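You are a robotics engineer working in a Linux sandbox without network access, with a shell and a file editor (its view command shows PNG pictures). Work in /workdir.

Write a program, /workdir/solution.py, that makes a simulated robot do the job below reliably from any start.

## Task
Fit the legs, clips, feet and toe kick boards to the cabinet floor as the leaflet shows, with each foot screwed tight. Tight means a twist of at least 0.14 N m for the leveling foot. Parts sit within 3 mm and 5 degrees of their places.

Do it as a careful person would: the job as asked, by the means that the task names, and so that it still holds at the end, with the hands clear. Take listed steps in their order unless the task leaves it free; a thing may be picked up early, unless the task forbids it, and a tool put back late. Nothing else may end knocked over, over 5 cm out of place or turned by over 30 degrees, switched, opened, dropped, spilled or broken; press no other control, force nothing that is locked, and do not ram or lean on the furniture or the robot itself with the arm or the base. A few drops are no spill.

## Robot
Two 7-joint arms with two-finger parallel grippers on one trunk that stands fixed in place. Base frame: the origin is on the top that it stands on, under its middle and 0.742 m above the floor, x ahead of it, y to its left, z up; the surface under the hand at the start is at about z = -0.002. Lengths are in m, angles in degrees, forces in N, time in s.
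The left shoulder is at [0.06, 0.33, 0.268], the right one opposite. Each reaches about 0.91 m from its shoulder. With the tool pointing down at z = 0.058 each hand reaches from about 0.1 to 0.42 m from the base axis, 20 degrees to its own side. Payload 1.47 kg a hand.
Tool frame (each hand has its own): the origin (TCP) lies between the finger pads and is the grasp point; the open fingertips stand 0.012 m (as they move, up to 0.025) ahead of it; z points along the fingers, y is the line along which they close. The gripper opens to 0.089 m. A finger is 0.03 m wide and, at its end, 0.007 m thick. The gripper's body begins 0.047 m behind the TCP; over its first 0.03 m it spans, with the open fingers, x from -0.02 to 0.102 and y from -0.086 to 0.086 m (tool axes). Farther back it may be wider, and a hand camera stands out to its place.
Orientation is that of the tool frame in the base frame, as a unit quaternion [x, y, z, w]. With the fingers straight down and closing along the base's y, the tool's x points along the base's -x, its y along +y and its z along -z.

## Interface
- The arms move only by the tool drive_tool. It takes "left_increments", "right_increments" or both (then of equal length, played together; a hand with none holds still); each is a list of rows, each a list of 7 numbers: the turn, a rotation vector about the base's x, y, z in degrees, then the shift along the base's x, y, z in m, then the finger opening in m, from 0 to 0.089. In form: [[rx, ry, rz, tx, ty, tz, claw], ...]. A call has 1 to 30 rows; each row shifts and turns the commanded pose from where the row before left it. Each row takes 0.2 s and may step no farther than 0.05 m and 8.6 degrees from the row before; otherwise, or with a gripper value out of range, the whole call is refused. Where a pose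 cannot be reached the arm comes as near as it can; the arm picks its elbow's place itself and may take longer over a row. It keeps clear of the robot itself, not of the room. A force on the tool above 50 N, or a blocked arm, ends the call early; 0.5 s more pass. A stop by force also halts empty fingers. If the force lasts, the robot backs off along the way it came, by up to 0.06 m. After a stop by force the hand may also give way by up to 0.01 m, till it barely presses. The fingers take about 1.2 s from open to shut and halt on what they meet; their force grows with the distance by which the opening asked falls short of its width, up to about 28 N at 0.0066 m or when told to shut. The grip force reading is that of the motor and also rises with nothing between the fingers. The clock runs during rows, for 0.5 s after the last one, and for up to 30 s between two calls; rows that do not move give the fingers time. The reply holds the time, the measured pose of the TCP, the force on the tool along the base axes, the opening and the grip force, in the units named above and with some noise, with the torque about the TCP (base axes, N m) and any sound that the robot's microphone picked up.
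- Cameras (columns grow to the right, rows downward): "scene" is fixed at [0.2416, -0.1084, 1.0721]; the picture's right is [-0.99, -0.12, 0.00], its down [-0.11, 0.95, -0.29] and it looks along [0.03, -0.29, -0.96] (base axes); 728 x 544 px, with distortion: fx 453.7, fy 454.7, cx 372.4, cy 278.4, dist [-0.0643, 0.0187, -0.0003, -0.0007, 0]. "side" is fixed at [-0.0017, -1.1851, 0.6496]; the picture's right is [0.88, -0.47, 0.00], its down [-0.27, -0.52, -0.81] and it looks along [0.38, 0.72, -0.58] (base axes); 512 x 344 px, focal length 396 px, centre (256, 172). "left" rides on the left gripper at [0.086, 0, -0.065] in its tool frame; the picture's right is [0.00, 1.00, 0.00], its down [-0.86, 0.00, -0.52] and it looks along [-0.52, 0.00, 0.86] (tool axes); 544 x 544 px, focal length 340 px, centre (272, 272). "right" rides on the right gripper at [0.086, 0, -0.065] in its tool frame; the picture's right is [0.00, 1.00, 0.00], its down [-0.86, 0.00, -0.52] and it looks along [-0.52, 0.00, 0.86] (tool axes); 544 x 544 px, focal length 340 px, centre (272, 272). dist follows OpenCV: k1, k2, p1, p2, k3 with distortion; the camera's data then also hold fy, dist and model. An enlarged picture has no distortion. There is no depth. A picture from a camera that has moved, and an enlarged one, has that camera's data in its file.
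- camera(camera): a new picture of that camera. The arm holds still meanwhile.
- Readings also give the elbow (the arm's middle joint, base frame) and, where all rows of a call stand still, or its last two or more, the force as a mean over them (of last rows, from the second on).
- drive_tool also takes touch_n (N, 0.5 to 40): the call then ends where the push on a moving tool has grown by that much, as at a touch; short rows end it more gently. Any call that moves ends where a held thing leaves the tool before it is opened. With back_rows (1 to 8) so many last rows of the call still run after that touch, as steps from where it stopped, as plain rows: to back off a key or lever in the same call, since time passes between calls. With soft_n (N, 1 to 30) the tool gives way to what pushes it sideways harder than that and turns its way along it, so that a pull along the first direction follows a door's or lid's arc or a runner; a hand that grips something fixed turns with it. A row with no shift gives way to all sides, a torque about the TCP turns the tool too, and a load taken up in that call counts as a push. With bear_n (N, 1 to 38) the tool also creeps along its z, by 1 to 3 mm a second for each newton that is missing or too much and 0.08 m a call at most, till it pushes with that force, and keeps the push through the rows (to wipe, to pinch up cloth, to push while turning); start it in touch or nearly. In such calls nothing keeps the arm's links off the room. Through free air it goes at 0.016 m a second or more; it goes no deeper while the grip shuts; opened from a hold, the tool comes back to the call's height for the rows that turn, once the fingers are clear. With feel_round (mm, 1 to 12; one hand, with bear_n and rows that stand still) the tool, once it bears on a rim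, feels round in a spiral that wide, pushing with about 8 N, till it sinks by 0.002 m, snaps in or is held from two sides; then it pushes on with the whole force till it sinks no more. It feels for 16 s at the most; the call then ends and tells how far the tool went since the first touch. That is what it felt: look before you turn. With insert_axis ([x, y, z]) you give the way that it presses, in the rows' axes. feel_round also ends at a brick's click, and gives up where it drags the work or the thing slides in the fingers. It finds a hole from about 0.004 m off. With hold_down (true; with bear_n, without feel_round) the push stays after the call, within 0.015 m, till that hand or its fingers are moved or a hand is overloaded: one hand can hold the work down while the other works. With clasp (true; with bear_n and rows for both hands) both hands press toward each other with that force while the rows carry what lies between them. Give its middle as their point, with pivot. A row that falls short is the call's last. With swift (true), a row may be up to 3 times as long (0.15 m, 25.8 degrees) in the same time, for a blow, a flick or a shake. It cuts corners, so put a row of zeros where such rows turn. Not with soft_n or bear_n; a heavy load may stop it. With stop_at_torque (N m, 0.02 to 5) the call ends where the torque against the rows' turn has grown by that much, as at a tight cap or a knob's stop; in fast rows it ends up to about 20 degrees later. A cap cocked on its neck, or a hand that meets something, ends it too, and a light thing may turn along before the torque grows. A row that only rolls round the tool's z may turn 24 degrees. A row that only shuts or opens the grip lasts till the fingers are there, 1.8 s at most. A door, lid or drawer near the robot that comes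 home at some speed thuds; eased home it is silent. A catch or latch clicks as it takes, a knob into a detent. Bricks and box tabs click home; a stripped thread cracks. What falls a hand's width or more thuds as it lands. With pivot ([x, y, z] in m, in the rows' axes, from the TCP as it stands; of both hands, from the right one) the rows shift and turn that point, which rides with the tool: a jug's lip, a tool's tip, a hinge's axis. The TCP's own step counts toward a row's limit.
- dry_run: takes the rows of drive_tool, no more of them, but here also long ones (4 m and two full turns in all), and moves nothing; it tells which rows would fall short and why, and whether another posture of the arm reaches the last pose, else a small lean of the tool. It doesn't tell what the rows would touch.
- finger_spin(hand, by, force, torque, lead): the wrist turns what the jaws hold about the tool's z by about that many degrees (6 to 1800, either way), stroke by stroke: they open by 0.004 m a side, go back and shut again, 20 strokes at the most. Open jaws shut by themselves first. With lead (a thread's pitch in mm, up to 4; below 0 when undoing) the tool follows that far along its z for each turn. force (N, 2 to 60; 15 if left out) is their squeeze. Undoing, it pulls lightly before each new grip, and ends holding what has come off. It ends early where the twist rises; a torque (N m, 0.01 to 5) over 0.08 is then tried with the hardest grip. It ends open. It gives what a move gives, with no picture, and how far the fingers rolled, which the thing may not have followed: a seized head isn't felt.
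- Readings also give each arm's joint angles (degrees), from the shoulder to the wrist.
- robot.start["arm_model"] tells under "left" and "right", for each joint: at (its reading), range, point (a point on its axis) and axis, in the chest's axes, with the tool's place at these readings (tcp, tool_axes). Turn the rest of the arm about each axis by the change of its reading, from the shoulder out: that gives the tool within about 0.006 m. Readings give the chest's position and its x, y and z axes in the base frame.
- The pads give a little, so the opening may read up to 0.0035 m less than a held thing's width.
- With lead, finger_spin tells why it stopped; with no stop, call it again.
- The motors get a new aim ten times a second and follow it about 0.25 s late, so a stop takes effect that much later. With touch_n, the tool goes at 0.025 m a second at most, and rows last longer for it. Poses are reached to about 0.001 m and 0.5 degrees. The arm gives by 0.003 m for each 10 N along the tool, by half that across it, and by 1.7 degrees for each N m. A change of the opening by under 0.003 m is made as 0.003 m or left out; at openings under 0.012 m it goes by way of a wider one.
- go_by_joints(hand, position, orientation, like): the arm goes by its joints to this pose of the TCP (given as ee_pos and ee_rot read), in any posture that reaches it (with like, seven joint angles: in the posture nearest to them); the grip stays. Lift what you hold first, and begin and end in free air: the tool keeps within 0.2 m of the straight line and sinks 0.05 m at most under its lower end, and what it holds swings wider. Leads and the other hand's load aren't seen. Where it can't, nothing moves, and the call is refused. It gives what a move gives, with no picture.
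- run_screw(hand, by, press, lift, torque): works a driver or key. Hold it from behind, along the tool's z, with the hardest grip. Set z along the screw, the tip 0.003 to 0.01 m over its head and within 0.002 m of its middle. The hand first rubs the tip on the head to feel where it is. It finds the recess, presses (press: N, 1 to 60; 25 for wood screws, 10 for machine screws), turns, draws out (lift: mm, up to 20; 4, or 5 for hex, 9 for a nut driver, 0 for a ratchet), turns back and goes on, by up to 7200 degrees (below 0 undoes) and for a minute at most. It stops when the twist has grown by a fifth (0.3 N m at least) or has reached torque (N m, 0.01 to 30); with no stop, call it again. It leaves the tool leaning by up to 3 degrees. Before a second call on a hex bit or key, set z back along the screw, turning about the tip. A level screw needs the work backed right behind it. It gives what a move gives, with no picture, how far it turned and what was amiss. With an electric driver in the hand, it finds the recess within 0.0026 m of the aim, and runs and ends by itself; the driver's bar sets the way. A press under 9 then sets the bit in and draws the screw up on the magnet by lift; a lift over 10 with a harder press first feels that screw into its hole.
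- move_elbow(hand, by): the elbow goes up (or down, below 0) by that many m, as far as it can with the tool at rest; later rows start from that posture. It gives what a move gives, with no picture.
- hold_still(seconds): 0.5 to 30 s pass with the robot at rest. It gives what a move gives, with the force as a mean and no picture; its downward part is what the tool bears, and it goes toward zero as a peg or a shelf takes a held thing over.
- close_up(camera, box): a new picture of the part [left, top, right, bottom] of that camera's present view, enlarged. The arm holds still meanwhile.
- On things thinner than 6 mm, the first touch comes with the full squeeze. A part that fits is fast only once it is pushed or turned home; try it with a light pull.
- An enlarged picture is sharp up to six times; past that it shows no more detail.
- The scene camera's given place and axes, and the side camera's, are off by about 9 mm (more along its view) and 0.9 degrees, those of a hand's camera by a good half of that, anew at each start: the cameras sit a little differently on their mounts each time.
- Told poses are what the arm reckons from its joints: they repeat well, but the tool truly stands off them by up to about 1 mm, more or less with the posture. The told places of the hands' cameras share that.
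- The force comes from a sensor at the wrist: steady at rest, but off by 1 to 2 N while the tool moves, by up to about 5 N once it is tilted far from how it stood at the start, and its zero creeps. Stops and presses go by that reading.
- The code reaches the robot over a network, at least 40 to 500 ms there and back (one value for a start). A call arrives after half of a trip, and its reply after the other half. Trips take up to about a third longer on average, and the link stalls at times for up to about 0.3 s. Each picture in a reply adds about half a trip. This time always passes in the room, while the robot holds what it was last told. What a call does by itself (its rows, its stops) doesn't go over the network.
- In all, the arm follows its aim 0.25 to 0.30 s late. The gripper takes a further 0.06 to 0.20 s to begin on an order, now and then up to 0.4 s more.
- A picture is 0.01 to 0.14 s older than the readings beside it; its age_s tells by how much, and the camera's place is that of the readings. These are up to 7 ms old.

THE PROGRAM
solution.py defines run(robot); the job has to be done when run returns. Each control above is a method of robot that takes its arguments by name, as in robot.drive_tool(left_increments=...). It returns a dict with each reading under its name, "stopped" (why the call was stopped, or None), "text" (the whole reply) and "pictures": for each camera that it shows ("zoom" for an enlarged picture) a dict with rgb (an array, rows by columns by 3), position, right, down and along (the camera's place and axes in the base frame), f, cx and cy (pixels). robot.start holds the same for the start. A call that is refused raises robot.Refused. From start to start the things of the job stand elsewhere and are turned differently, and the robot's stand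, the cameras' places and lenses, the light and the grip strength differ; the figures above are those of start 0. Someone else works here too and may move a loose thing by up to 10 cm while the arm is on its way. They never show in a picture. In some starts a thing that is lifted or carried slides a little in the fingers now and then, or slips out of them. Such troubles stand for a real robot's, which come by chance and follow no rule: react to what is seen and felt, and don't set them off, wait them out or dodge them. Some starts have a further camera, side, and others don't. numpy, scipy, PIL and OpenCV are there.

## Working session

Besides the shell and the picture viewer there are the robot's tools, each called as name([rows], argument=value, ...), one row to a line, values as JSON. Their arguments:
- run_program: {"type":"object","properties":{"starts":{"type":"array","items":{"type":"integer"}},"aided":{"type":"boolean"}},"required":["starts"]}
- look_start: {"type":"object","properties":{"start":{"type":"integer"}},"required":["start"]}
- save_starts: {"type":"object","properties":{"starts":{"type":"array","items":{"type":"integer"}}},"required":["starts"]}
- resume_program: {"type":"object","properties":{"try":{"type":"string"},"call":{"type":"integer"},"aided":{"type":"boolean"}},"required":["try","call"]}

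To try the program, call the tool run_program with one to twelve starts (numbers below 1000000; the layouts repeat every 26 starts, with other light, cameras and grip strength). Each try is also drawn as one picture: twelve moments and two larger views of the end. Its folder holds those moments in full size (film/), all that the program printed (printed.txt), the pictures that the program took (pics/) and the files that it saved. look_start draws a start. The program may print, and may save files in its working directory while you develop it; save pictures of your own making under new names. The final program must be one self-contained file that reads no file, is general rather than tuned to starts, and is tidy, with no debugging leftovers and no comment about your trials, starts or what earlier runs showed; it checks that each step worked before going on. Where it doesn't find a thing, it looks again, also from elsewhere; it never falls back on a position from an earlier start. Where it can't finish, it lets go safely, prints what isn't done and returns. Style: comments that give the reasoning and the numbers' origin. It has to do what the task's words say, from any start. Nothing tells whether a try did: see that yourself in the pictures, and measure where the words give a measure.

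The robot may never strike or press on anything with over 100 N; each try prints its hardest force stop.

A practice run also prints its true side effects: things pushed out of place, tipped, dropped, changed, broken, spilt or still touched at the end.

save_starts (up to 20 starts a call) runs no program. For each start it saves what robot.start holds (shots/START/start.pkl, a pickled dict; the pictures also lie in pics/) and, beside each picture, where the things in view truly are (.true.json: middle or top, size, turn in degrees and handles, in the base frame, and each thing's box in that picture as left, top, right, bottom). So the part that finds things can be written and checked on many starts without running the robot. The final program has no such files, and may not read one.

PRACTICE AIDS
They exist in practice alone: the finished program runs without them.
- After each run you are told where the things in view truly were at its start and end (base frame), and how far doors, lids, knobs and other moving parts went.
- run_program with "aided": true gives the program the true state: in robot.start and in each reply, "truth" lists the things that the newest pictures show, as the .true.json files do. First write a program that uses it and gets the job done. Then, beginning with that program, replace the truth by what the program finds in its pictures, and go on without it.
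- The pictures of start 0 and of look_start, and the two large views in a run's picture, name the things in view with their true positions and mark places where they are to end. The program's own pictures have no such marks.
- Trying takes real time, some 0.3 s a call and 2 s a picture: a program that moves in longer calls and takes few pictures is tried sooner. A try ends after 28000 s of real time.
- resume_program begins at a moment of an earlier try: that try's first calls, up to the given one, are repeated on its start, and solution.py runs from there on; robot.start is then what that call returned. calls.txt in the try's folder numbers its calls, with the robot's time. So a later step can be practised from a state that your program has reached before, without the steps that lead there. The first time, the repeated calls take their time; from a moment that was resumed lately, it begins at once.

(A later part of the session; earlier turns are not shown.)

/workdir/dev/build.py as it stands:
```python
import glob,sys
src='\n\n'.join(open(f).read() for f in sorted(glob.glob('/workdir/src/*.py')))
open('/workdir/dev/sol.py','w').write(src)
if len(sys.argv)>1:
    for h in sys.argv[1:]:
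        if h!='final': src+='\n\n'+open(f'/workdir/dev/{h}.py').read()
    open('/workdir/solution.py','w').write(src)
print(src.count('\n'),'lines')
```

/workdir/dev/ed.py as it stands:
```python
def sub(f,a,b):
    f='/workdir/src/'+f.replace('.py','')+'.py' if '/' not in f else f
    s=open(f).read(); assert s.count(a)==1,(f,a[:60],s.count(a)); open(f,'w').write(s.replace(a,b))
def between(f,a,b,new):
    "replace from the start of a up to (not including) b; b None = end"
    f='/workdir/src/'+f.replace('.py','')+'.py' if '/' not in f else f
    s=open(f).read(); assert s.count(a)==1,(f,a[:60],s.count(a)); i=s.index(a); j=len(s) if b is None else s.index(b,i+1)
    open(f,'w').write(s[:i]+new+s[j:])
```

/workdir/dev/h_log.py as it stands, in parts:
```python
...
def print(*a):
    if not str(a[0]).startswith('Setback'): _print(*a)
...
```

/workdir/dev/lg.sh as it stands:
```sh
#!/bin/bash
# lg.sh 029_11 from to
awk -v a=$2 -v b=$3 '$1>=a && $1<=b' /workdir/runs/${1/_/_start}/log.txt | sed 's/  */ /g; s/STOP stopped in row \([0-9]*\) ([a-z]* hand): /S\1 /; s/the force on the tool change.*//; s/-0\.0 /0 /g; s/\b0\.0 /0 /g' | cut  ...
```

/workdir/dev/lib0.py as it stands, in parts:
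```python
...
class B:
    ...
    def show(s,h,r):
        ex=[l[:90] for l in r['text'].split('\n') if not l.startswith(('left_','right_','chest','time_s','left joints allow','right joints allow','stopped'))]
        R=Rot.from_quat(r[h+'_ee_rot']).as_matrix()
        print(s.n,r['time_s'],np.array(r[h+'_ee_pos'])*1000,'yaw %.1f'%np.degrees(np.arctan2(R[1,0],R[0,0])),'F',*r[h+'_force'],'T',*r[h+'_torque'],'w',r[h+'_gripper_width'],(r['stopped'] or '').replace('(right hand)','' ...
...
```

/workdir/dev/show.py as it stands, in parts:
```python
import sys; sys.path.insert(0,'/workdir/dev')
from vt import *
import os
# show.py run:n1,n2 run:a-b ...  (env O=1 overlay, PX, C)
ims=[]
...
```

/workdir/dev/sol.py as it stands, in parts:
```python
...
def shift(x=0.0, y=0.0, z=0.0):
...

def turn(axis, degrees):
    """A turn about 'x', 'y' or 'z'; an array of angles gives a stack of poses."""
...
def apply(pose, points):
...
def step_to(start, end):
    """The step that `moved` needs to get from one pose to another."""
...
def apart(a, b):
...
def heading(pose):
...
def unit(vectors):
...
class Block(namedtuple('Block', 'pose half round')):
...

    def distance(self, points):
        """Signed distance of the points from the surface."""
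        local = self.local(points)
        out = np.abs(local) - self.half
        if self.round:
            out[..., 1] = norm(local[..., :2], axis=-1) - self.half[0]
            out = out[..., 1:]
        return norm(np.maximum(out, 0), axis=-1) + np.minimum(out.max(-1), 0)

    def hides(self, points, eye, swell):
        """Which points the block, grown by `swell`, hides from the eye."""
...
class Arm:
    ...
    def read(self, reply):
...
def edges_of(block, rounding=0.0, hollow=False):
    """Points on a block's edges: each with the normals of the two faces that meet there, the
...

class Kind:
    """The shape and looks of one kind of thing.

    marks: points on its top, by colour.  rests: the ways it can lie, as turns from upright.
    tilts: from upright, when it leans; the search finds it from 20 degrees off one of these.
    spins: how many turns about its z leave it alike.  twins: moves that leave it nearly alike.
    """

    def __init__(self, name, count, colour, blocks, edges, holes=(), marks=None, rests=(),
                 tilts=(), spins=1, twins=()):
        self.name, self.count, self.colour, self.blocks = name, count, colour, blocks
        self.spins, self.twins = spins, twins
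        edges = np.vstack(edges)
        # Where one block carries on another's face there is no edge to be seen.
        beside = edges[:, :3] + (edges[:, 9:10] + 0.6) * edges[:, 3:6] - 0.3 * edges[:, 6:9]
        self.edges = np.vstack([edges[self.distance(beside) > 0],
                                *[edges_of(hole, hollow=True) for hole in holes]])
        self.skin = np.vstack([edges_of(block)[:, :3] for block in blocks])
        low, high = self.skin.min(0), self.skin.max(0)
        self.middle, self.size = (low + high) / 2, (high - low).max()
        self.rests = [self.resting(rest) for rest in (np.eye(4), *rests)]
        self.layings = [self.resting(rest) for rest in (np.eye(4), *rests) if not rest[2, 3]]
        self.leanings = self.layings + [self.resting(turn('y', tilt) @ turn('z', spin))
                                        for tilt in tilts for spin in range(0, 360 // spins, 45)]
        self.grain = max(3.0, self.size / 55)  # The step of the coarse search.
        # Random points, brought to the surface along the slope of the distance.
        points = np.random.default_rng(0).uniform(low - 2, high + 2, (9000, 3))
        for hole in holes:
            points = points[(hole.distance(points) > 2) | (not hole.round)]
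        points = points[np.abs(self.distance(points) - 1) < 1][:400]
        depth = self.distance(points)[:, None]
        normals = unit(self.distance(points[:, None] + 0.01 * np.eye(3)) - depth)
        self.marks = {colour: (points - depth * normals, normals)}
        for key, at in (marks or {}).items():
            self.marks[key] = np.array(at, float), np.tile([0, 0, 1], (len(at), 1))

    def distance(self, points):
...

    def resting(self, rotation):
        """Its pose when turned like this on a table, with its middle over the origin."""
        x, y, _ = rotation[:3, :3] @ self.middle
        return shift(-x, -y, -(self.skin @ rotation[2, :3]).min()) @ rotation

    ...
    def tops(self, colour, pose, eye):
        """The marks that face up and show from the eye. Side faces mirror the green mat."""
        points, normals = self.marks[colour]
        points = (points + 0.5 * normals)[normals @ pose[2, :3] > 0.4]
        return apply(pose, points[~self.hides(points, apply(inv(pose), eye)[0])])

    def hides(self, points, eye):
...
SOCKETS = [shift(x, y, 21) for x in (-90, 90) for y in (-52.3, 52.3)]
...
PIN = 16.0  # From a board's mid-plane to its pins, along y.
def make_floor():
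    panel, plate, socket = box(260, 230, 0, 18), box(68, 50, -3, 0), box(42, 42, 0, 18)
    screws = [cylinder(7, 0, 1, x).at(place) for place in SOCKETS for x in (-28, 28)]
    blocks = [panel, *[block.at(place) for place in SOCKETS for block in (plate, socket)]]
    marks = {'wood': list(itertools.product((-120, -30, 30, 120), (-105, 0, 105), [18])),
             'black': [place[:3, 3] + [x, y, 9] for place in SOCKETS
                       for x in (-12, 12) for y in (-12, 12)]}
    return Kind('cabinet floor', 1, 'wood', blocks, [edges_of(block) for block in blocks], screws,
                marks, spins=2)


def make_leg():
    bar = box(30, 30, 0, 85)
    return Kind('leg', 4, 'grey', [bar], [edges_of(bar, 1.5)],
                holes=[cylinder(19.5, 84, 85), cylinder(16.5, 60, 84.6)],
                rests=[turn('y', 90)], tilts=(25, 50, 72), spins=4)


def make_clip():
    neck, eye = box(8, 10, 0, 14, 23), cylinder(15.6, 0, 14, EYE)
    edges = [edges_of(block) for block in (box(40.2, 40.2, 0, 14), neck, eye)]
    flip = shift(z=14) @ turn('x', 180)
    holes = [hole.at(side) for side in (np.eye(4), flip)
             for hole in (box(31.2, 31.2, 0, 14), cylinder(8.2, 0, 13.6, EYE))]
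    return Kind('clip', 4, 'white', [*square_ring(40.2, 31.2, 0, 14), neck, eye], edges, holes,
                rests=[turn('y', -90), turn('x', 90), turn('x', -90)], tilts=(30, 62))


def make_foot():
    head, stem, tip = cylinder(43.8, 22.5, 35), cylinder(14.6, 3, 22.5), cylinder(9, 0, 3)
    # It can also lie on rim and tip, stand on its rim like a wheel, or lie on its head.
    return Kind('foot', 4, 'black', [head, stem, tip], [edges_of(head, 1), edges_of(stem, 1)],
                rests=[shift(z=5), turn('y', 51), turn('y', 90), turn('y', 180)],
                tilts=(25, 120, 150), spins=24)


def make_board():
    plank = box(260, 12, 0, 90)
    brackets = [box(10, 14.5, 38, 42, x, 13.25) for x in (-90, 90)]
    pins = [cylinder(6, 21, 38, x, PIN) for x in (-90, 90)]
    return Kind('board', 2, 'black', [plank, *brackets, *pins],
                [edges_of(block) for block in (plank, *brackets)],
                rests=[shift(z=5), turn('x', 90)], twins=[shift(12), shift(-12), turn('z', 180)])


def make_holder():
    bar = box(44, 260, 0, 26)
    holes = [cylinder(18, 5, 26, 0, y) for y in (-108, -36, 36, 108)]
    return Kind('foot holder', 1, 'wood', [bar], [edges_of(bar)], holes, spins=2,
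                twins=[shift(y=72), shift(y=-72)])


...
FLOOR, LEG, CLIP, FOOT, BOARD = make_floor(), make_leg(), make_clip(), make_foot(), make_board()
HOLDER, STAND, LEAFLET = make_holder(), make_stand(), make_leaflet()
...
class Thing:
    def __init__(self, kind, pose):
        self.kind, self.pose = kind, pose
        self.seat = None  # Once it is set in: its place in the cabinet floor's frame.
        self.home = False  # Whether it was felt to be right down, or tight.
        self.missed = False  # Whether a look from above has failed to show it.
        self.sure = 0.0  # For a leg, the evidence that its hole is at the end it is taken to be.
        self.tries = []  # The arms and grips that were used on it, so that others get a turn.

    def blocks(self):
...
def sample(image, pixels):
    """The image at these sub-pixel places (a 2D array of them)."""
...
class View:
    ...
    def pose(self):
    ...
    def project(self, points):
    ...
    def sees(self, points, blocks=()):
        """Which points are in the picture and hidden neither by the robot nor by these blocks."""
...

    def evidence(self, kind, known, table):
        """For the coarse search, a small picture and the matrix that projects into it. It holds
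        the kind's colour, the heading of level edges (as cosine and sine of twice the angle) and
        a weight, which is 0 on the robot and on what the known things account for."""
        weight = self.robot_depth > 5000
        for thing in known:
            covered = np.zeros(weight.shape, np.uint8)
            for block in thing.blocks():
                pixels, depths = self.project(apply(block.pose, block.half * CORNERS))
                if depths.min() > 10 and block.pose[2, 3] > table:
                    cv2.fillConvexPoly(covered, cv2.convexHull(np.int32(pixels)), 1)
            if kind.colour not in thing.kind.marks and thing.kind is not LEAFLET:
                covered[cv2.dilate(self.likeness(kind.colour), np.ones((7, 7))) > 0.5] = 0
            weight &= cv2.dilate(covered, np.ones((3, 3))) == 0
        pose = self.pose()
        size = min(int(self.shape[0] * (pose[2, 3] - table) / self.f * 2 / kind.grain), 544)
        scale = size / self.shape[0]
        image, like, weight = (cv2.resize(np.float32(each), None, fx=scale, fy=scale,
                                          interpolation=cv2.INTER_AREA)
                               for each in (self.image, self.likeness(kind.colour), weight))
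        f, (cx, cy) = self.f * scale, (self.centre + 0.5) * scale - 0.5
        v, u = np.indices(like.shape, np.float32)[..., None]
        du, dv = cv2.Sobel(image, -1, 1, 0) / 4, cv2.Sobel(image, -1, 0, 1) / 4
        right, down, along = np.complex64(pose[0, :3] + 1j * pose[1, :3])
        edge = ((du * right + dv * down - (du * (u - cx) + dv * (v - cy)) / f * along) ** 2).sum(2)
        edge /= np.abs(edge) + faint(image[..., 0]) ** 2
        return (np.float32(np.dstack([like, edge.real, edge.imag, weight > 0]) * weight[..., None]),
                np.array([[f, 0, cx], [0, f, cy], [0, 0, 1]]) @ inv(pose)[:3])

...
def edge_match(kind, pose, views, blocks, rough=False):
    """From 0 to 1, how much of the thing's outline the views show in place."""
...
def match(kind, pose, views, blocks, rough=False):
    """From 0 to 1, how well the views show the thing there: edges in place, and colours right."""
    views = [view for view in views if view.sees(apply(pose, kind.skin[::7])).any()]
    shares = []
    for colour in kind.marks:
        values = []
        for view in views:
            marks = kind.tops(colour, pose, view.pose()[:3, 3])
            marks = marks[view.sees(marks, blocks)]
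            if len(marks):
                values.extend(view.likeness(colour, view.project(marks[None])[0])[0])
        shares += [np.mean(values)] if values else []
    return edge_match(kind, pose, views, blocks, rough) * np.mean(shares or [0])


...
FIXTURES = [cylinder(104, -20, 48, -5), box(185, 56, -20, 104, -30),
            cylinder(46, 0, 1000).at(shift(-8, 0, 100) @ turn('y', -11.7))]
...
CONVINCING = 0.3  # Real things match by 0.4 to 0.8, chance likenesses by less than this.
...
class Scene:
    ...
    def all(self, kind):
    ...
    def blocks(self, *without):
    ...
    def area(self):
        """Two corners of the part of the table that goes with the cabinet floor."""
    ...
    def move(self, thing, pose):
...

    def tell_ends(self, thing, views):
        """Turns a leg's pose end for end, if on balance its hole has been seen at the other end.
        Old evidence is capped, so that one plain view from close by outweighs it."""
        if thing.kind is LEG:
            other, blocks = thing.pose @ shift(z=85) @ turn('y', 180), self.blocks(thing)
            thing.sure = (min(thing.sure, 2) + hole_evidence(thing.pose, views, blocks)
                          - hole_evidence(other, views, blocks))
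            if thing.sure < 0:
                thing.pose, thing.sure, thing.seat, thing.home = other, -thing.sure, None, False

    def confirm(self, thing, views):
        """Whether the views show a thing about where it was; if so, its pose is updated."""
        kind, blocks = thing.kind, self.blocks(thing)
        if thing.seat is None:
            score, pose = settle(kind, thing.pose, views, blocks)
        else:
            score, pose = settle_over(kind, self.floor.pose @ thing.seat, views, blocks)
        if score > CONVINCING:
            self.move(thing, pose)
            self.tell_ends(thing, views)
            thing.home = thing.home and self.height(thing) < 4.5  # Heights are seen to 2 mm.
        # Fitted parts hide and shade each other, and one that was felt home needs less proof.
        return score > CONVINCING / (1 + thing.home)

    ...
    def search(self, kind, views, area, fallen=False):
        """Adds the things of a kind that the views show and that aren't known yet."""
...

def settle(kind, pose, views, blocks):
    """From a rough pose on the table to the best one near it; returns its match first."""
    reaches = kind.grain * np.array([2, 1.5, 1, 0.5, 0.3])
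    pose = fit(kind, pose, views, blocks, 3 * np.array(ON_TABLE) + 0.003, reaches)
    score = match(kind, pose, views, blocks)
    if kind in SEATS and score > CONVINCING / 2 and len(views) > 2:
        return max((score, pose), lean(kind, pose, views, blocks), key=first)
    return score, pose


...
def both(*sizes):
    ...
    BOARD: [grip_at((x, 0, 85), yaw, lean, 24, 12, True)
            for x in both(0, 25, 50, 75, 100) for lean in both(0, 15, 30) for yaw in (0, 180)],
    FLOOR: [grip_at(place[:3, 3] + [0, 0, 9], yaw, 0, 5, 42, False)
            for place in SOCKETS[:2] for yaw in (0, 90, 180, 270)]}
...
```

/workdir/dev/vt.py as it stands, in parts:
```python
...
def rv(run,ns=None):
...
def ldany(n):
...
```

View /workdir/v/a.jpg

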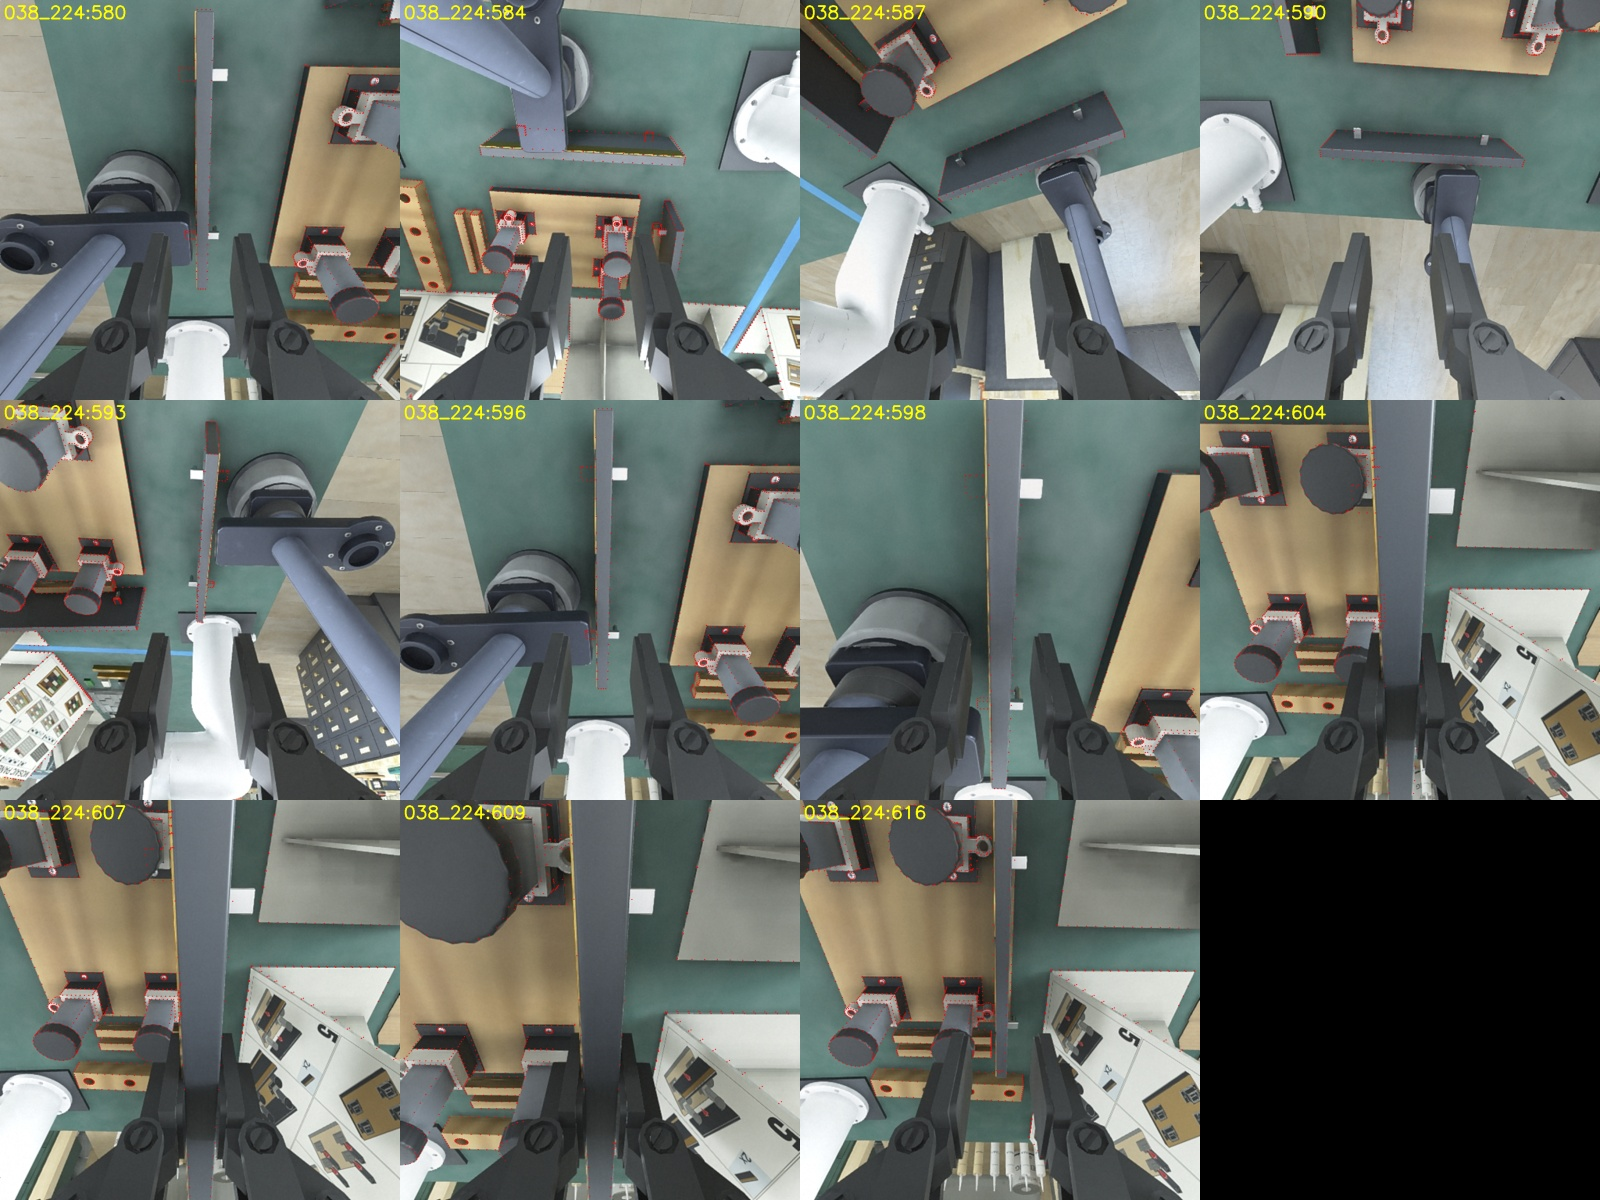

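```bash
cd /workdir && W=150 dev/lg.sh 038_212 86 95; W=150 dev/lg.sh 038_212 622 632;  W=150 dev/lg.sh 038_218 568 584 | grep -v " go "; O=1 PX=400 C=4 python3 dev/show.py 038_212:93,631 037_106:940-950 037_154:812-817
```

```text
86 r d6(0 0 0 140.0) [310.8 -361.5 181.6|86.7 t0.2] F -0.1 0.4 -0.2 T0.01 w0.0 
87 r d1(0 0 0 0.0) [310.8 -361.5 181.1|86.7 t0.3] F 0 0.3 -0.3 T0.00 w88.7 
87 table -0.57 -1.84 -2.45 1.29 0.02 0.10 -0.39; 2.35 -1.75 -9.11 0.09 0.03 -0.69;
87 cabinet floor [311.0 -362.0 -0.6|86.8 t0.0]
87 leaflet [606.5 273.6 -0.6|-93.3 t0.0]
87 leaflet [564.4 -640.0 -0.6|-90.0 t0.0]
87 leaflet [578.6 -185.8 -0.6|86.9 t0.0]
87 board [309.5 -554.2 4.2|-14.8 t0.4]
87 board [170.3 -59.6 0.3|72.0 t0.5]
87 board stand [309.7 -553.6 -0.6|165.1 t0.0]
87 board stand [327.0 -171.9 -0.6|176.8 t0.0]
87 foot holder [303.1 -648.1 -0.6|83.5 t0.0]
87 leg [396.6 -117.0 -0.6|71.0 t0.0]
87 leg [383.6 -53.2 -0.6|85.9 t0.0]
87 leg [437.4 -203.2 -0.6|69.5 t0.0]
87 leg [264.1 -86.0 -0.6|12.7 t0.0]
87 clip [240.0 -778.3 -0.6|-147.6 t0.0]
87 clip [146.8 -743.5 -0.6|-85.1 t0.0]
87 clip [388.8 -838.6 -0.6|-92.7 t0.0]
87 clip [307.5 -786.5 -0.6|-1.5 t0.0]
87 foot [67.0 -746.7 -0.6|11.8 t0.0]
87 foot [35.3 -434.1 -0.6|11.8 t0.0]
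87 foot [80.5 -602.5 -0.6|11.8 t0.0]
87 foot [323.5 -674.7 3.2|-92.6 t51.0]
87 == slide right cabinet floor[311.0 -362.0 -0.6|86.8 t0.0] g0 [326.0 -362.0 -0.6|86.8 t0.0]
88 r d1(0 0 0 0.0) [310.8 -361.5 181.1|86.7 t0.3] F -0.1 0.4 0.1 T0.00 w58.0 
89 r go [358.4 -455.6 188.1|86.6 t0.2] F 0 0.2 0.4 T0.01 w58.0 
91 confirm cabinet floor True m0.79 step -0.1 -0.1 0 0 0 0 true-est 0.1 0.1 -0.9 tilt 0
92 r d24(0.1 -0.3 0.2 -118.1) to5 [358.3 -455.0 70.6|87.2 t0.4] F 0 0.5 0.1 T0.00 w58.0 
93 confirm cabinet floor True m0.53 step 0 0 0 0 0 0 true-est -45.9 4.1 -0.9 tilt 0
94 r d6(-0.4 -0.2 0.1 -22.7) to5 [358.8 -454.3 58.0|86.7 t0.1] F -0.1 0.8 0.7 T0.00 w58.0 S6 
94 !! SETBACK the hand met something on its way down
95 r d10(0 0 0 109.1) [357.8 -454.5 167.2|86.8 t0.1] F 0.1 0.4 -0.1 T0.00 w58.0 
622 confirm board True m0.47 step 0.3 2.1 0 0 0 0 true-est 0 -2.6 -1.4 tilt 0
623 r d20(-0.1 0.2 1.8 -96.9) to5 [171.6 -57.5 129.5|71.7 t30.0] F 0.2 1.3 -0.4 T0.02 w28.5 
624 confirm board True m0.44 step 0.3 0.1 0 0 0 0 true-est -0.3 -2.6 -1.4 tilt 0
625 r d10(0.3 0 0.1 -43.7) to5 [171.4 -57.5 85.9|72.6 t30.5] F 0.7 1.1 -0.7 T-0.02 w28.5 
626 r d1(0 0 0 0.0) [171.5 -57.4 86.2|72.5 t30.2] F 0.2 0.8 -0.1 T0.01 w12.1 
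627 r d8(0 0 0 140.0) [171.4 -57.3 226.3|72.6 t30.1] F 0.4 1.5 -2.6 T0.01 w12.1 
628 r go [197.0 -238.7 235.2|-57.7 t29.1] F -0.2 1.2 -1.6 T0.05 w12.1 
629 r go [201.8 -363.4 245.4|-92.3 t29.8] F 0 1.2 -1.9 T0.03 w12.1 
631 !! SETBACK it is not clear how the board lies in the fingers
631 == set_down right [90.0 -829.3 -0.6|0 t0.0]
632 r go [151.7 -535.2 224.0|-85.2 t25.7] F 0.1 0.8 -1.4 T0.03 w12.1 
568 r d9(-0.1 0.5 0.4 -39.6) to5 [308.7 -414.8 89.5|-11.6 t0.1] F 0.4 -0.3 -0.8 T0.01 w28.5 
569 r d1(0 0 0 0.0) [308.6 -414.8 89.5|-11.6 t0.1] F 0.4 -0.4 -0.9 T0.01 w11.8 
570 r d8(0 0 0 140.0) [307.4 -414.6 167.8|-11.6 t0.2] F 0.3 -0.3 -0.9 T0.01 w0.0 S5 the held thing left the tool;
570 !! SETBACK a board slipped out of the fingers
571 r d1(0 0 0 0.0) [307.6 -414.7 168.0|-11.6 t0.1] F 0.5 -0.2 -0.6 T0.00 w15.9 
572 r d1(0 0 0 2.5) [307.7 -414.6 170.2|-11.6 t0.1] F 0.4 -0.3 -0.7 T0.01 w15.9 
584 confirm cabinet floor True m0.69 step -0.2 -0.1 0 0 0 0 true-est -0.1 0.1 -0.8 tilt 0
584 confirm board stand False m0.26 step 0 0 0 0 0 0 true-est -0.4 -0.6 -0.8 tilt 0
584 confirm foot holder True m0.65 step -0.1 -0.5 0 0 0 0 true-est 0.1 1.5 -0.3 tilt 0
584 confirm foot True m0.64 step -0.2 0.1 -1.4 0 0 0 true-est -0.5 0.5 -0.2 tilt 0
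584 confirm foot True m0.68 step 0.1 0.2 -1.5 0 0 0 true-est -0.4 -0.2 -0.2 tilt 0
584 confirm board False m0.00 step 0 0 0 0 0 0 true-est -72.9 -195.0 -13.3 tilt 0
584 confirm board False m0.03 step 0 0 0 0 0 0 true-est 20.7 204.3 -13.3 tilt 0
584 refresh 4 views; gone board stand[308.4 -415.4 -0.7|168.8 t0.0] new board[308.3 -417.2 4.3|-11.7 t0.0] board stand[308.1 -416.1 -0.7|168.4 t0.0]
584 == fit_part right board[215.8 10.7 4.3|174.8 t0.0] g0 [0 -101.3 18.0|0 t0.0]
```

View /workdir/v/a.jpg

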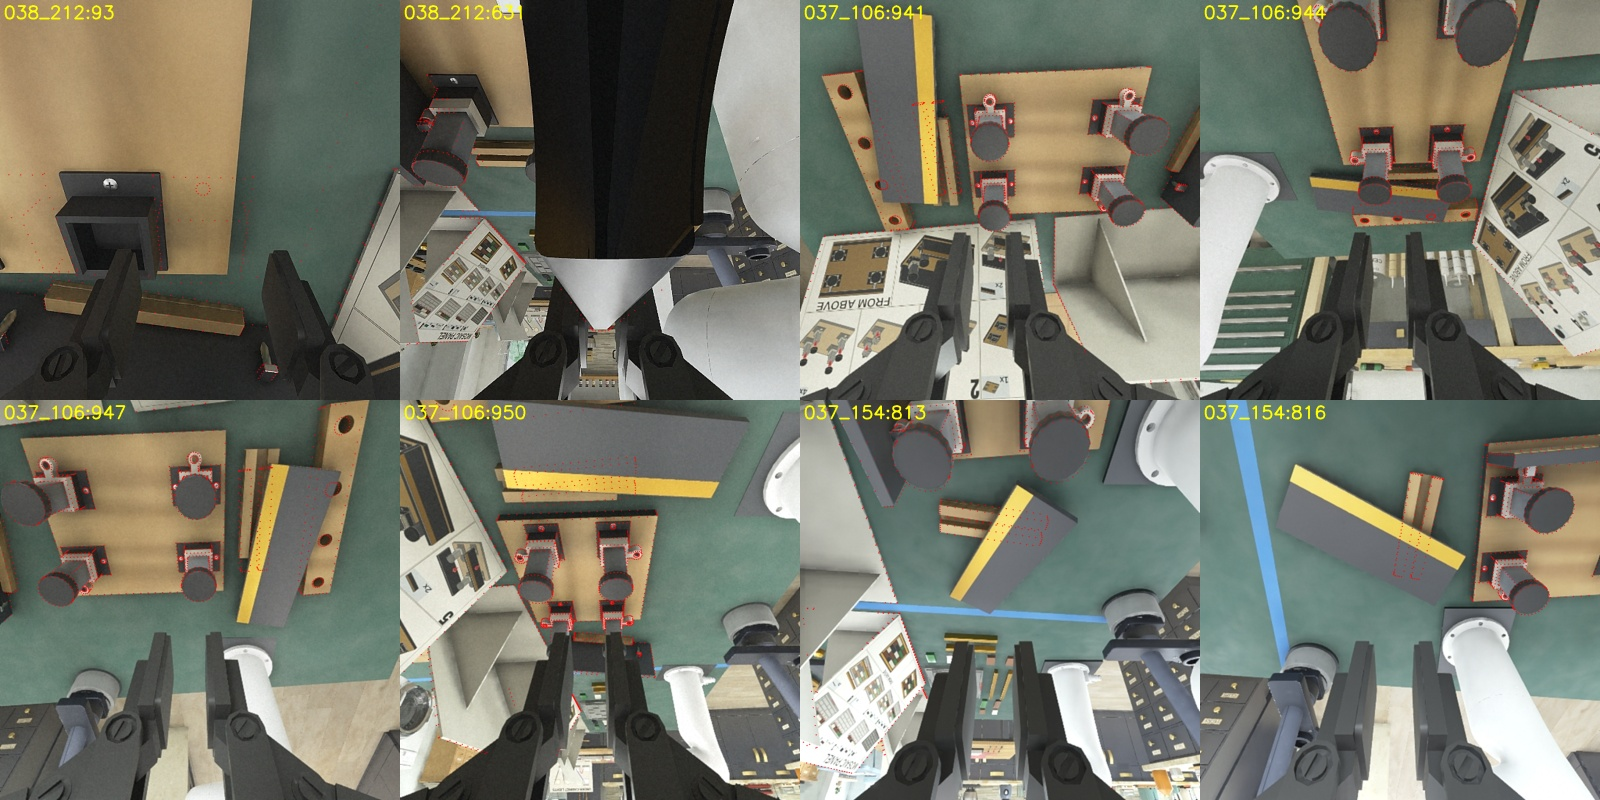

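```bash
cd /workdir && cat > /tmp/t.py <<'E'
import sys; sys.path.insert(0,'/workdir/dev')
from vt import *
import os
R={k:[] for k in ('gold','nogold','steel','nosteel')}; prof=[]
for run in sorted(os.path.basename(f) for f in glob.glob('runs/038_*')+glob.glob('runs/035_*')):
    views,S=ldany(run)
    for b in S.all(BOARD):
        P=b.pose@turn('z',180*(run=='038_start224' and b.pose[0,3]<100)); bl=S.blocks(b)
        for v in views:
            eye=v.pose()[:3,3]
            if apart(v.pose(),P)>650: continue
            for key,pts,n in (('gold',[(x,-6.5,80) for x in (-100,-30,30,100)],(0,-1,0)),('steel',[(x,14,42.5) for x in (-90,90)],(0,0,1))):
                for pre,Q in (('',P),('no',P@turn('z',180))):
                    pts=np.array(pts,float); e=apply(inv(Q),eye)[0]; ok=(unit(e-pts)@n>.25)&~BOARD.hides(pts,e); p=apply(Q,pts); ok&=v.sees(p,bl)
                    if ok.any(): R[pre+key]+=list(sample(v.tone,v.project(p[ok][None])[0])[0])
            p=apply(P,np.array([(0,-6,z) for z in range(60,96,2)],float))
            if unit(apply(inv(P),eye)[0]-[0,0,80])[1]<-.45 and v.sees(p,bl).all(): prof.append(sample(v.tone,v.project(p[None])[0])[0][:,1])
for k,x in R.items(): print(k,len(x)); print(np.percentile(x,[3,10,25,50,75,90,97],axis=0).T)
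print(dict(zip(range(60,96,2),np.round(np.median(prof,0).astype(float),2).tolist())))
pickle.dump(R,open('/tmp/R.pkl','wb'))
E
python3 /tmp/t.py
```

```text
Traceback (most recent call last):
  File "/tmp/t.py", line 6, in <module>
    views,S=ldany(run)
            ~~~~~^^^^^
  File "/workdir/dev/vt.py", line 64, in ldany
    V=list(rv(n).values()); i=next(i for i,v in enumerate(V) if len(v.S.things)>1); views,S=V[:i],V[i].S
                              ~~~~^^^^^^^^^^^^^^^^^^^^^^^^^^^^^^^^^^^^^^^^^^^^^^^^
StopIteration
```

```bash
cd /workdir && sed -i "s/glob.glob('runs\/035_\*')/glob.glob('runs\/037_*')/" /tmp/t.py && python3 /tmp/t.py
```

```text
gold 293
[[ 0.18  0.22  0.28  0.39  0.47  0.54  0.57]
 [-1.01 -0.92 -0.79 -0.7  -0.59 -0.49 -0.28]
 [-0.73 -0.65 -0.58 -0.49 -0.41 -0.3  -0.01]]
nogold 706
[[ 0.09  0.12  0.14  0.17  0.19  0.22  0.25]
 [-0.03  0.02  0.05  0.08  0.09  0.11  0.13]
 [-0.87 -0.79 -0.71 -0.61 -0.53 -0.44 -0.33]]
steel 556
[[ 0.16  0.17  0.17  0.18  0.19  0.2   0.21]
 [ 0.05  0.06  0.07  0.08  0.09  0.1   0.11]
 [-0.9  -0.72 -0.44 -0.11  0.33  0.66  0.9 ]]
nosteel 327
[[ 0.01  0.03  0.05  0.1   0.14  0.18  0.22]
 [-0.1  -0.03  0.    0.02  0.05  0.08  0.11]
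 [-1.1  -0.99 -0.86 -0.71 -0.42 -0.25 -0.08]]
{60: 0.03, 62: 0.01, 64: -0.11, 66: -0.33, 68: -0.54, 70: -0.68, 72: -0.77, 74: -0.79, 76: -0.79, 78: -0.8, 80: -0.81, 82: -0.84, 84: -0.84, 86: -0.73, 88: -0.48, 90: -0.24, 92: -0.04, 94: 0.07}
```

```bash
cd /workdir && cat > /tmp/e.py <<'E'
from ed import *
sub('30_parts','''    marks: points on its top, by colour.  rests: the ways it can lie, as turns from upright.
    tilts: from upright, when it leans; the search finds it from 20 degrees off one of these.
''','''    marks: points on it, by colour.  rests: the ways it can lie, as turns from upright.
    tilts: the same for when it leans; the search finds it from 20 degrees off one of these.
''')
sub('30_parts','''        self.leanings = self.layings + [self.resting(turn('y', tilt) @ turn('z', spin))
                                        for tilt in tilts for spin in range(0, 360 // spins, 45)]
''','''        self.leanings = self.layings + [self.resting(tilt) for tilt in tilts]
''')
between('30_parts','''        depth = self.distance(points)[:, None]
''','''    def distance(self, points):
        return np.min''','''        self.marks = {key: self.on_surface(np.array(at, float))
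                      for key, at in {colour: points, **(marks or {})}.items()}

''')
sub('30_parts','''        # Random points, brought to the surface along the slope of the distance.
''','')
sub('30_parts','''    def resting(self, rotation):''','''    def on_surface(self, points):
        """The points brought to the surface along the slope of the distance, and its normals."""
        depth = self.distance(points)[:, None]
        normals = unit(self.distance(points[:, None] + 0.01 * np.eye(3)) - depth)
        return points - depth * normals, normals

    def resting(self, rotation):''')
between('30_parts','''        """The marks that face up and''','''        return apply(pose, points[~self.hides''','''        """The marks that show from the eye; of its main colour only those that face up, since side
        faces mirror the green mat."""
        points, normals = self.marks[colour]
        eye = apply(inv(pose), eye)[0]
        toward = pose[2, :3] if colour == self.colour else unit(eye - points)
        points = (points + 0.5 * normals)[(normals * toward).sum(1) > 0.4]
''')
sub('30_parts','''points[~self.hides(points, apply(inv(pose), eye)[0])])''','''points[~self.hides(points, eye)])''')
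sub('30_parts','''[place[:3, 3] + [x, y, 9] for place in SOCKETS
                       for x in (-12, 12) for y in (-12, 12)]}''','''[place[:3, 3] + [x, y, 0] for place in SOCKETS
                       for x in (-28, 28) for y in (-15, 15)]}''')
sub('30_parts','''class Kind:''','''def tilted(angles, spins):
    """Tilts by these angles to all sides, of a thing that is alike after 1 / spins of a turn."""
    return [turn('y', angle) @ turn('z', side)
            for angle in angles for side in range(0, 360 // spins, 45)]


class Kind:''')
sub('30_parts','tilts=(25, 50, 72)','tilts=tilted((25, 50, 72), 4)')
sub('30_parts',''' turn('x', -90)], tilts=(30, 62))''',''' turn('x', -90)], tilts=tilted((30, 62), 1))''')
sub('30_parts','tilts=(25, 120, 150)','tilts=tilted((25, 120, 150), 24)')
between('30_parts','''    return Kind('board', 2''','''def make_holder''','''    marks = {'steel': [(x, 14, 42) for x in (-90, 90)] + [(x, PIN + 3, 33) for x in (-90, 90)],
             'gold': [(x, -6, 78) for x in range(-100, 101, 50)]}
    flips = [shift(z=45) @ turn(axis, 180) @ shift(z=-45) for axis in 'xyz']
    # It can also stand in its stand, lie on its striped face, or lie on its pins and top edge.
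    return Kind('board', 2, 'black', [plank, *brackets, *pins],
                [edges_of(block) for block in (plank, *brackets)], marks=marks,
                rests=[shift(z=5), turn('x', 90), turn('x', -106.8)],
                tilts=turn('x', [25, -25, 50, -50, 70, -70, -90, 110, -125]),
                twins=[*flips, shift(12), shift(-12)])


''')
sub('40_vision','''           'black':''','''           'gold': ((0.20, -1.20, -0.8), (0.60, -0.45, 1.5)),
           'steel': ((0.15, 0.05, -0.3), (0.22, 0.12, 1.5)),
           'black':''')
sub('45_scene','''        if score > CONVINCING:
            self.move(thing, pose)''','''        if any(match(kind, pose @ twin, views, blocks) > 1.2 * score for twin in kind.twins):
            return False
        if score > CONVINCING:
            self.move(thing, pose)''')
sub('70_grips','''for lean in both(0, 15, 30) for yaw in (0, 180)],
    FLOOR''','''for lean in (0, 15, -15, 30) for yaw in (0, 180)],
    FLOOR''')
E
PYTHONPATH=dev python3 /tmp/e.py && python3 dev/build.py h_log && cat > dev/t_board.py <<'E'
import sys; sys.path.insert(0,'/workdir/dev')
from vt import *
def _p(T): return '[%d %d %d|%d t%d]'%(*T[:3,3],heading(T),np.degrees(np.arccos(min(T[2,2],1))))
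for run in sys.argv[1:]:
    views,S=ldany(run); old=S.all(BOARD); S.things=[t for t in S.things if t.kind in (FLOOR,LEAFLET)]
    S.search(BOARD,views,S.area()); o=[]
    for b in S.all(BOARD):
        w=min(old,key=lambda t:apart(t.pose,b.pose)); st=step_to(w.pose,b.pose)
        o.append('d%.0f a%.0f m%.2f tw%s'%(norm(st[:3]),norm(st[3:]),match(BOARD,b.pose,views,S.blocks(b)),np.array([match(BOARD,b.pose@t,views,S.blocks(b)) for t in BOARD.twins])))
    print(run[-3:],'floor %.2f'%match(FLOOR,S.floor.pose,views,FIXTURES),*o)
E
cat dev/par.sh; dev/par.sh t_board.py $(cd runs; ls -d 038_* 037_*)
```

```text
2189 lines
#!/bin/bash
# par.sh script args... : two at a time
export OMP_NUM_THREADS=1 OPENBLAS_NUM_THREADS=1; s=$1; shift; printf '%s\n' "$@" | xargs -P2 -n1 python3 /workdir/dev/$s
105 floor 0.79 d0 a0 m0.54 tw[0.15 0.21 0.14 0.16 0.15] d0 a0 m0.51 tw[0.15 0.16 0.13 0.16 0.15]xargs: python3: terminated by signal 9
```

```bash
cd /workdir && sed -i 's/V=list(rv(n).values()); i=next/V=list(rv(n,range(125)).values()); i=next/' dev/vt.py && free -m | head -2 && dev/par.sh t_board.py $(cd runs; ls -d 038_* 037_*)
```

```text
               total        used        free      shared  buff/cache   available
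Mem:            3984         359        3651          13         196        3625
105 floor 0.79 d0 a0 m0.54 tw[0.15 0.21 0.14 0.16 0.15] d0 a0 m0.51 tw[0.15 0.16 0.13 0.16 0.15]
106 floor 0.71 d0 a0 m0.47 tw[0.14 0.14 0.13 0.15 0.16] d0 a0 m0.41 tw[0.16 0.23 0.14 0.14 0.13]
107 floor 0.64 d1 a0 m0.44 tw[0.2  0.23 0.12 0.14 0.13]
110 floor 0.69 d1 a0 m0.49 tw[0.16 0.2  0.14 0.15 0.17] d0 a0 m0.38 tw[0.12 0.15 0.1  0.11 0.12]
111 floor 0.67 d0 a0 m0.46 tw[0.14 0.14 0.13 0.15 0.16] d4 a0 m0.44 tw[0.14 0.15 0.11 0.12 0.14]
113 floor 0.64 d0 a0 m0.48 tw[0.25 0.26 0.15 0.16 0.16] d0 a0 m0.39 tw[0.13 0.17 0.11 0.14 0.14]
116 floor 0.77 d0 a0 m0.49 tw[0.14 0.19 0.12 0.15 0.13] d0 a0 m0.56 tw[0.17 0.22 0.15 0.16 0.17]
115 floor 0.57 d0 a0 m0.49 tw[0.15 0.21 0.14 0.16 0.16]
121 floor 0.81 d0 a0 m0.55 tw[0.13 0.27 0.12 0.13 0.14] d0 a0 m0.55 tw[0.17 0.22 0.15 0.16 0.15]
154 floor 0.69 d0 a0 m0.44 tw[0.12 0.14 0.11 0.14 0.13]
208 floor 0.65 d0 a0 m0.45 tw[0.14 0.19 0.12 0.13 0.14]
212 floor 0.77 d0 a0 m0.53 tw[0.17 0.23 0.15 0.17 0.17]
213 floor 0.74 d1 a0 m0.56 tw[0.15 0.2  0.14 0.16 0.18]
216 floor 0.72 d0 a0 m0.46 tw[0.14 0.17 0.13 0.16 0.15] d1 a1 m0.46 tw[0.14 0.16 0.12 0.15 0.16]
218 floor 0.76 d0 a0 m0.48 tw[0.12 0.15 0.12 0.15 0.13]
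221 floor 0.75 d0 a0 m0.49 tw[0.16 0.19 0.14 0.14 0.17] d0 a0 m0.31 tw[0.13 0.24 0.14 0.11 0.12]
224 floor 0.67 d0 a0 m0.51 tw[0.16 0.18 0.15 0.16 0.17] d0 a180 m0.39 tw[0.25 0.36 0.25 0.1  0.11]
223 floor 0.69 d5 a0 m0.53 tw[0.12 0.18 0.13 0.13 0.14]
228 floor 0.72 d0 a0 m0.51 tw[0.18 0.18 0.15 0.16 0.17] d0 a0 m0.45 tw[0.14 0.14 0.12 0.15 0.14]
230 floor 0.62 d0 a0 m0.42 tw[0.16 0.22 0.14 0.14 0.11]
```

```bash
cd /workdir && cat > /tmp/e.py <<'E'
from ed import *
sub('45_scene','''        if any(match(kind, pose @ twin, views, blocks) > 1.2 * score for twin in kind.twins):
            return False
''','')
sub('30_parts','''    spins: how many turns about its z leave it alike.  twins: moves that leave it nearly alike.
''','''    spins: how many turns about its z leave it alike.  twins: moves that leave it nearly alike.
    flips: the half turns among those that only a detail tells apart.
''')
sub('30_parts','spins=1, twins=()):','spins=1, twins=(), flips=()):')
sub('30_parts','self.spins, self.twins = spins, twins','self.spins, self.twins, self.flips = spins, [*twins, *flips], flips')
sub('30_parts','twins=[*flips, shift(12), shift(-12)])','twins=[shift(12), shift(-12)], flips=flips)')
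sub('30_parts','tilts=tilted((25, 50, 72), 4), spins=4)','''tilts=tilted((25, 50, 72), 4), spins=4,
                flips=[shift(z=85) @ turn('y', 180)])''')
sub('30_parts','# For a leg, the evidence that its hole is at the end it is taken to be.','# The evidence that it is the way round that it is taken to be.')
between('45_scene','    def tell_ends(','    def confirm(','''    def tell_way_round(self, thing, views):
        """Flips the pose of a leg or board, if on balance the views have shown it that way round.
        Old evidence is capped, so that one plain view from close by outweighs it."""
        def evidence(pose):
            weigh = hole_evidence if thing.kind is LEG else trim_evidence
            return weigh(pose, views, self.blocks(thing))

        if thing.kind.flips:
            other = max((thing.pose @ flip for flip in thing.kind.flips), key=evidence)
            thing.sure = min(thing.sure, 2) + evidence(thing.pose) - evidence(other)
            if thing.sure < 0:
                thing.pose, thing.sure, thing.seat, thing.home = other, -thing.sure, None, False

''')
sub('45_scene','def settle(kind','''def trim_evidence(pose, views, blocks):
    """The same for a board's gold stripe and steel brackets being where this pose has them. Places
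    without them have their colours by about 0.1, those with them by 0.7."""
    return sum((likeness - 0.3) * min(200 / apart(view.pose(), pose), 1)
               for view in views for colour in ('gold', 'steel')
               for likeness in view.marks(BOARD, colour, pose, blocks))


def settle(kind''')
between('40_vision','    shares = []\n','    return edge_match(kind, pose, views, blocks, rough) *','''    marks = [each for view in views for each in view.marks(kind, kind.colour, pose, blocks)]
''')
sub('40_vision','np.mean(shares or [0])','np.mean(marks or [0])')
sub('40_vision','edges in place, and colours right','edges in place, and colour right')
sub('40_vision','    def evidence(self, kind','''    def marks(self, kind, colour, pose, blocks):
        """How well each of a thing's marks of one colour has it, of those that show."""
        points = kind.tops(colour, pose, self.pose()[:3, 3])
        points = points[self.sees(points, blocks)]
        return self.likeness(colour, self.project(points[None])[0])[0] if len(points) else ()

    def evidence(self, kind''')
sub('30_parts',"for axis in 'xyz']","for axis in 'zyx']")
import re
for f in '45_scene','60_looking':
    p=f'/workdir/src/{f}.py'; s=open(p).read(); open(p,'w').write(s.replace('tell_ends','tell_way_round'))
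E
PYTHONPATH=dev python3 /tmp/e.py && python3 dev/build.py h_log && cat > dev/t_board.py <<'E'
import sys; sys.path.insert(0,'/workdir/dev')
from vt import *
for run in sys.argv[1:]:
    views,S=ldany(run); old=S.all(BOARD); S.things=[t for t in S.things if t.kind in (FLOOR,LEAFLET)]
    S.search(BOARD,views,S.area()); o=[]
    for b in S.all(BOARD):
        w=min(old,key=lambda t:apart(t.pose,b.pose)); st=step_to(w.pose,b.pose)
        o.append('d%.0f a%.0f m%.2f s%.1f'%(norm(st[:3]),norm(st[3:]),match(BOARD,b.pose,views,S.blocks(b)),b.sure))
    ns=[int(l.split()[0]) for l in open(f'/workdir/runs/{run}/log.txt') if 'confirm board T' in l or 'confirm board F' in l]; e=[]
    for n,v in rv(run,ns).items():
        if n in ns and v.S.all(BOARD):
            b=min(v.S.all(BOARD),key=lambda t:apart(t.pose,v.rec['tool']))
            if apart(b.pose,v.rec['tool'])<260: e.append([trim_evidence(b.pose,[v],v.S.blocks(b))-trim_evidence(b.pose@f,[v],v.S.blocks(b)) for f in BOARD.flips])
    print(run[-3:],*o,'|',*['%.1f/%.1f'%(x[0],min(x[1:])) for x in e])
E
dev/par.sh t_board.py $(cd runs; ls -d 038_* 037_*)
```

```text
2198 lines
105 d0 a0 m0.55 s4.6 d0 a0 m0.51 s4.5 | 1.3/0.9 1.9/1.3 1.3/0.9 1.3/0.9 1.9/1.3
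106 d0 a0 m0.54 s3.5 d0 a0 m0.53 s2.5 | 1.3/0.9 1.9/1.3 1.3/0.9 1.5/0.9 1.2/0.8
107 d0 a0 m0.48 s7.2 d1 a0 m0.45 s3.2 |
110 d1 a0 m0.53 s3.1 d0 a0 m0.44 s4.2 | 1.3/0.9 1.6/1.0 1.4/0.9 1.4/1.0 1.7/1.1 1.4/1.0 1.8/1.2 1.4/1.0 1.4/1.0 2.0/1.4 1.4/1.0
111 d0 a0 m0.51 s2.9 d4 a0 m0.46 s6.4 | 1.4/1.0 1.7/1.1 1.2/0.8 1.4/1.0 2.0/1.4
113 d0 a0 m0.54 s3.7 d0 a0 m0.43 s5.1 | 1.3/0.9 1.5/0.9 1.3/0.9 1.7/1.1 1.1/0.6
115 d0 a0 m0.54 s4.2 d1 a1 m0.33 s4.4 | 1.3/0.9 1.9/1.3 1.2/0.8 1.3/0.9 1.9/1.3 0.9/0.9 1.4/1.1 1.2/0.8
116 d0 a0 m0.60 s3.6 d0 a0 m0.49 s4.7 | 1.3/0.9 1.8/1.3 1.3/0.9 1.8/1.2 1.3/0.9 1.8/1.3 1.3/0.9 1.8/1.3 1.3/0.9 1.8/1.3 -1.1/-0.4
121 d0 a0 m0.56 s4.2 d0 a0 m0.50 s5.0 | 1.3/0.9 1.7/1.1 1.3/0.9 1.2/0.8 1.9/1.3 1.3/0.9 1.8/1.3 1.2/0.8
154 d0 a0 m0.52 s4.2 d0 a0 m0.46 s4.0 | 1.4/1.0 2.0/1.4 1.4/1.0 1.3/0.9 1.9/1.3
208 d0 a0 m0.49 s3.3 d0 a0 m0.40 s3.2 | 1.3/0.9 1.8/1.3 1.3/0.9 1.2/0.9 1.7/1.2 1.2/0.8
213 d1 a0 m0.56 s4.7 d1 a1 m0.31 s5.7 | 1.0/0.6 1.4/0.9 1.1/0.7 1.3/0.9 1.7/1.1 1.3/0.9
212 d0 a0 m0.58 s4.7 d0 a0 m0.50 s7.9 | 1.3/0.9 1.9/1.3 0.9/0.5 0.8/0.5 1.0/0.7 1.2/0.9 1.7/1.2 1.2/0.8
218 d0 a0 m0.55 s6.0 d0 a0 m0.47 s4.8 | 1.3/0.9 1.9/1.3 1.3/0.9 1.9/1.3 1.1/0.7 1.3/0.9 1.8/1.2 1.1/0.7
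216 d0 a0 m0.51 s5.6 d0 a0 m0.51 s6.7 | 1.3/0.9 1.7/1.1 1.3/0.9 1.1/0.7 1.7/1.2 1.2/0.9
223 d0 a0 m0.36 s2.6 d0 a0 m0.39 s13.4 | 1.2/0.9 2.0/1.4 1.3/0.9 0.2/0.0 1.3/0.7 1.2/0.8
221 d0 a0 m0.55 s7.4 d0 a0 m0.47 s1.4 | 1.2/0.9 1.7/1.2 1.3/0.9 1.3/0.9 2.0/1.4 1.3/0.9
224 d0 a180 m0.50 s5.2 d0 a0 m0.57 s9.2 | -0.9/-0.0 -0.8/-0.0 -1.6/-0.6 0.0/-0.4 1.2/0.8 1.3/0.8 0.7/0.3
228 d0 a0 m0.55 s6.3 d0 a0 m0.51 s3.0 | 1.3/0.9 2.0/1.4 1.3/0.9 1.3/0.9 2.0/1.4 1.3/0.9
230 d0 a0 m0.54 s3.3 d6 a2 m0.38 s6.2 | 1.0/0.6 0.5/-0.1 1.3/0.9 1.3/0.9 1.1/0.5 1.3/0.9 1.3/0.9 1.9/1.3 1.3/0.9
```

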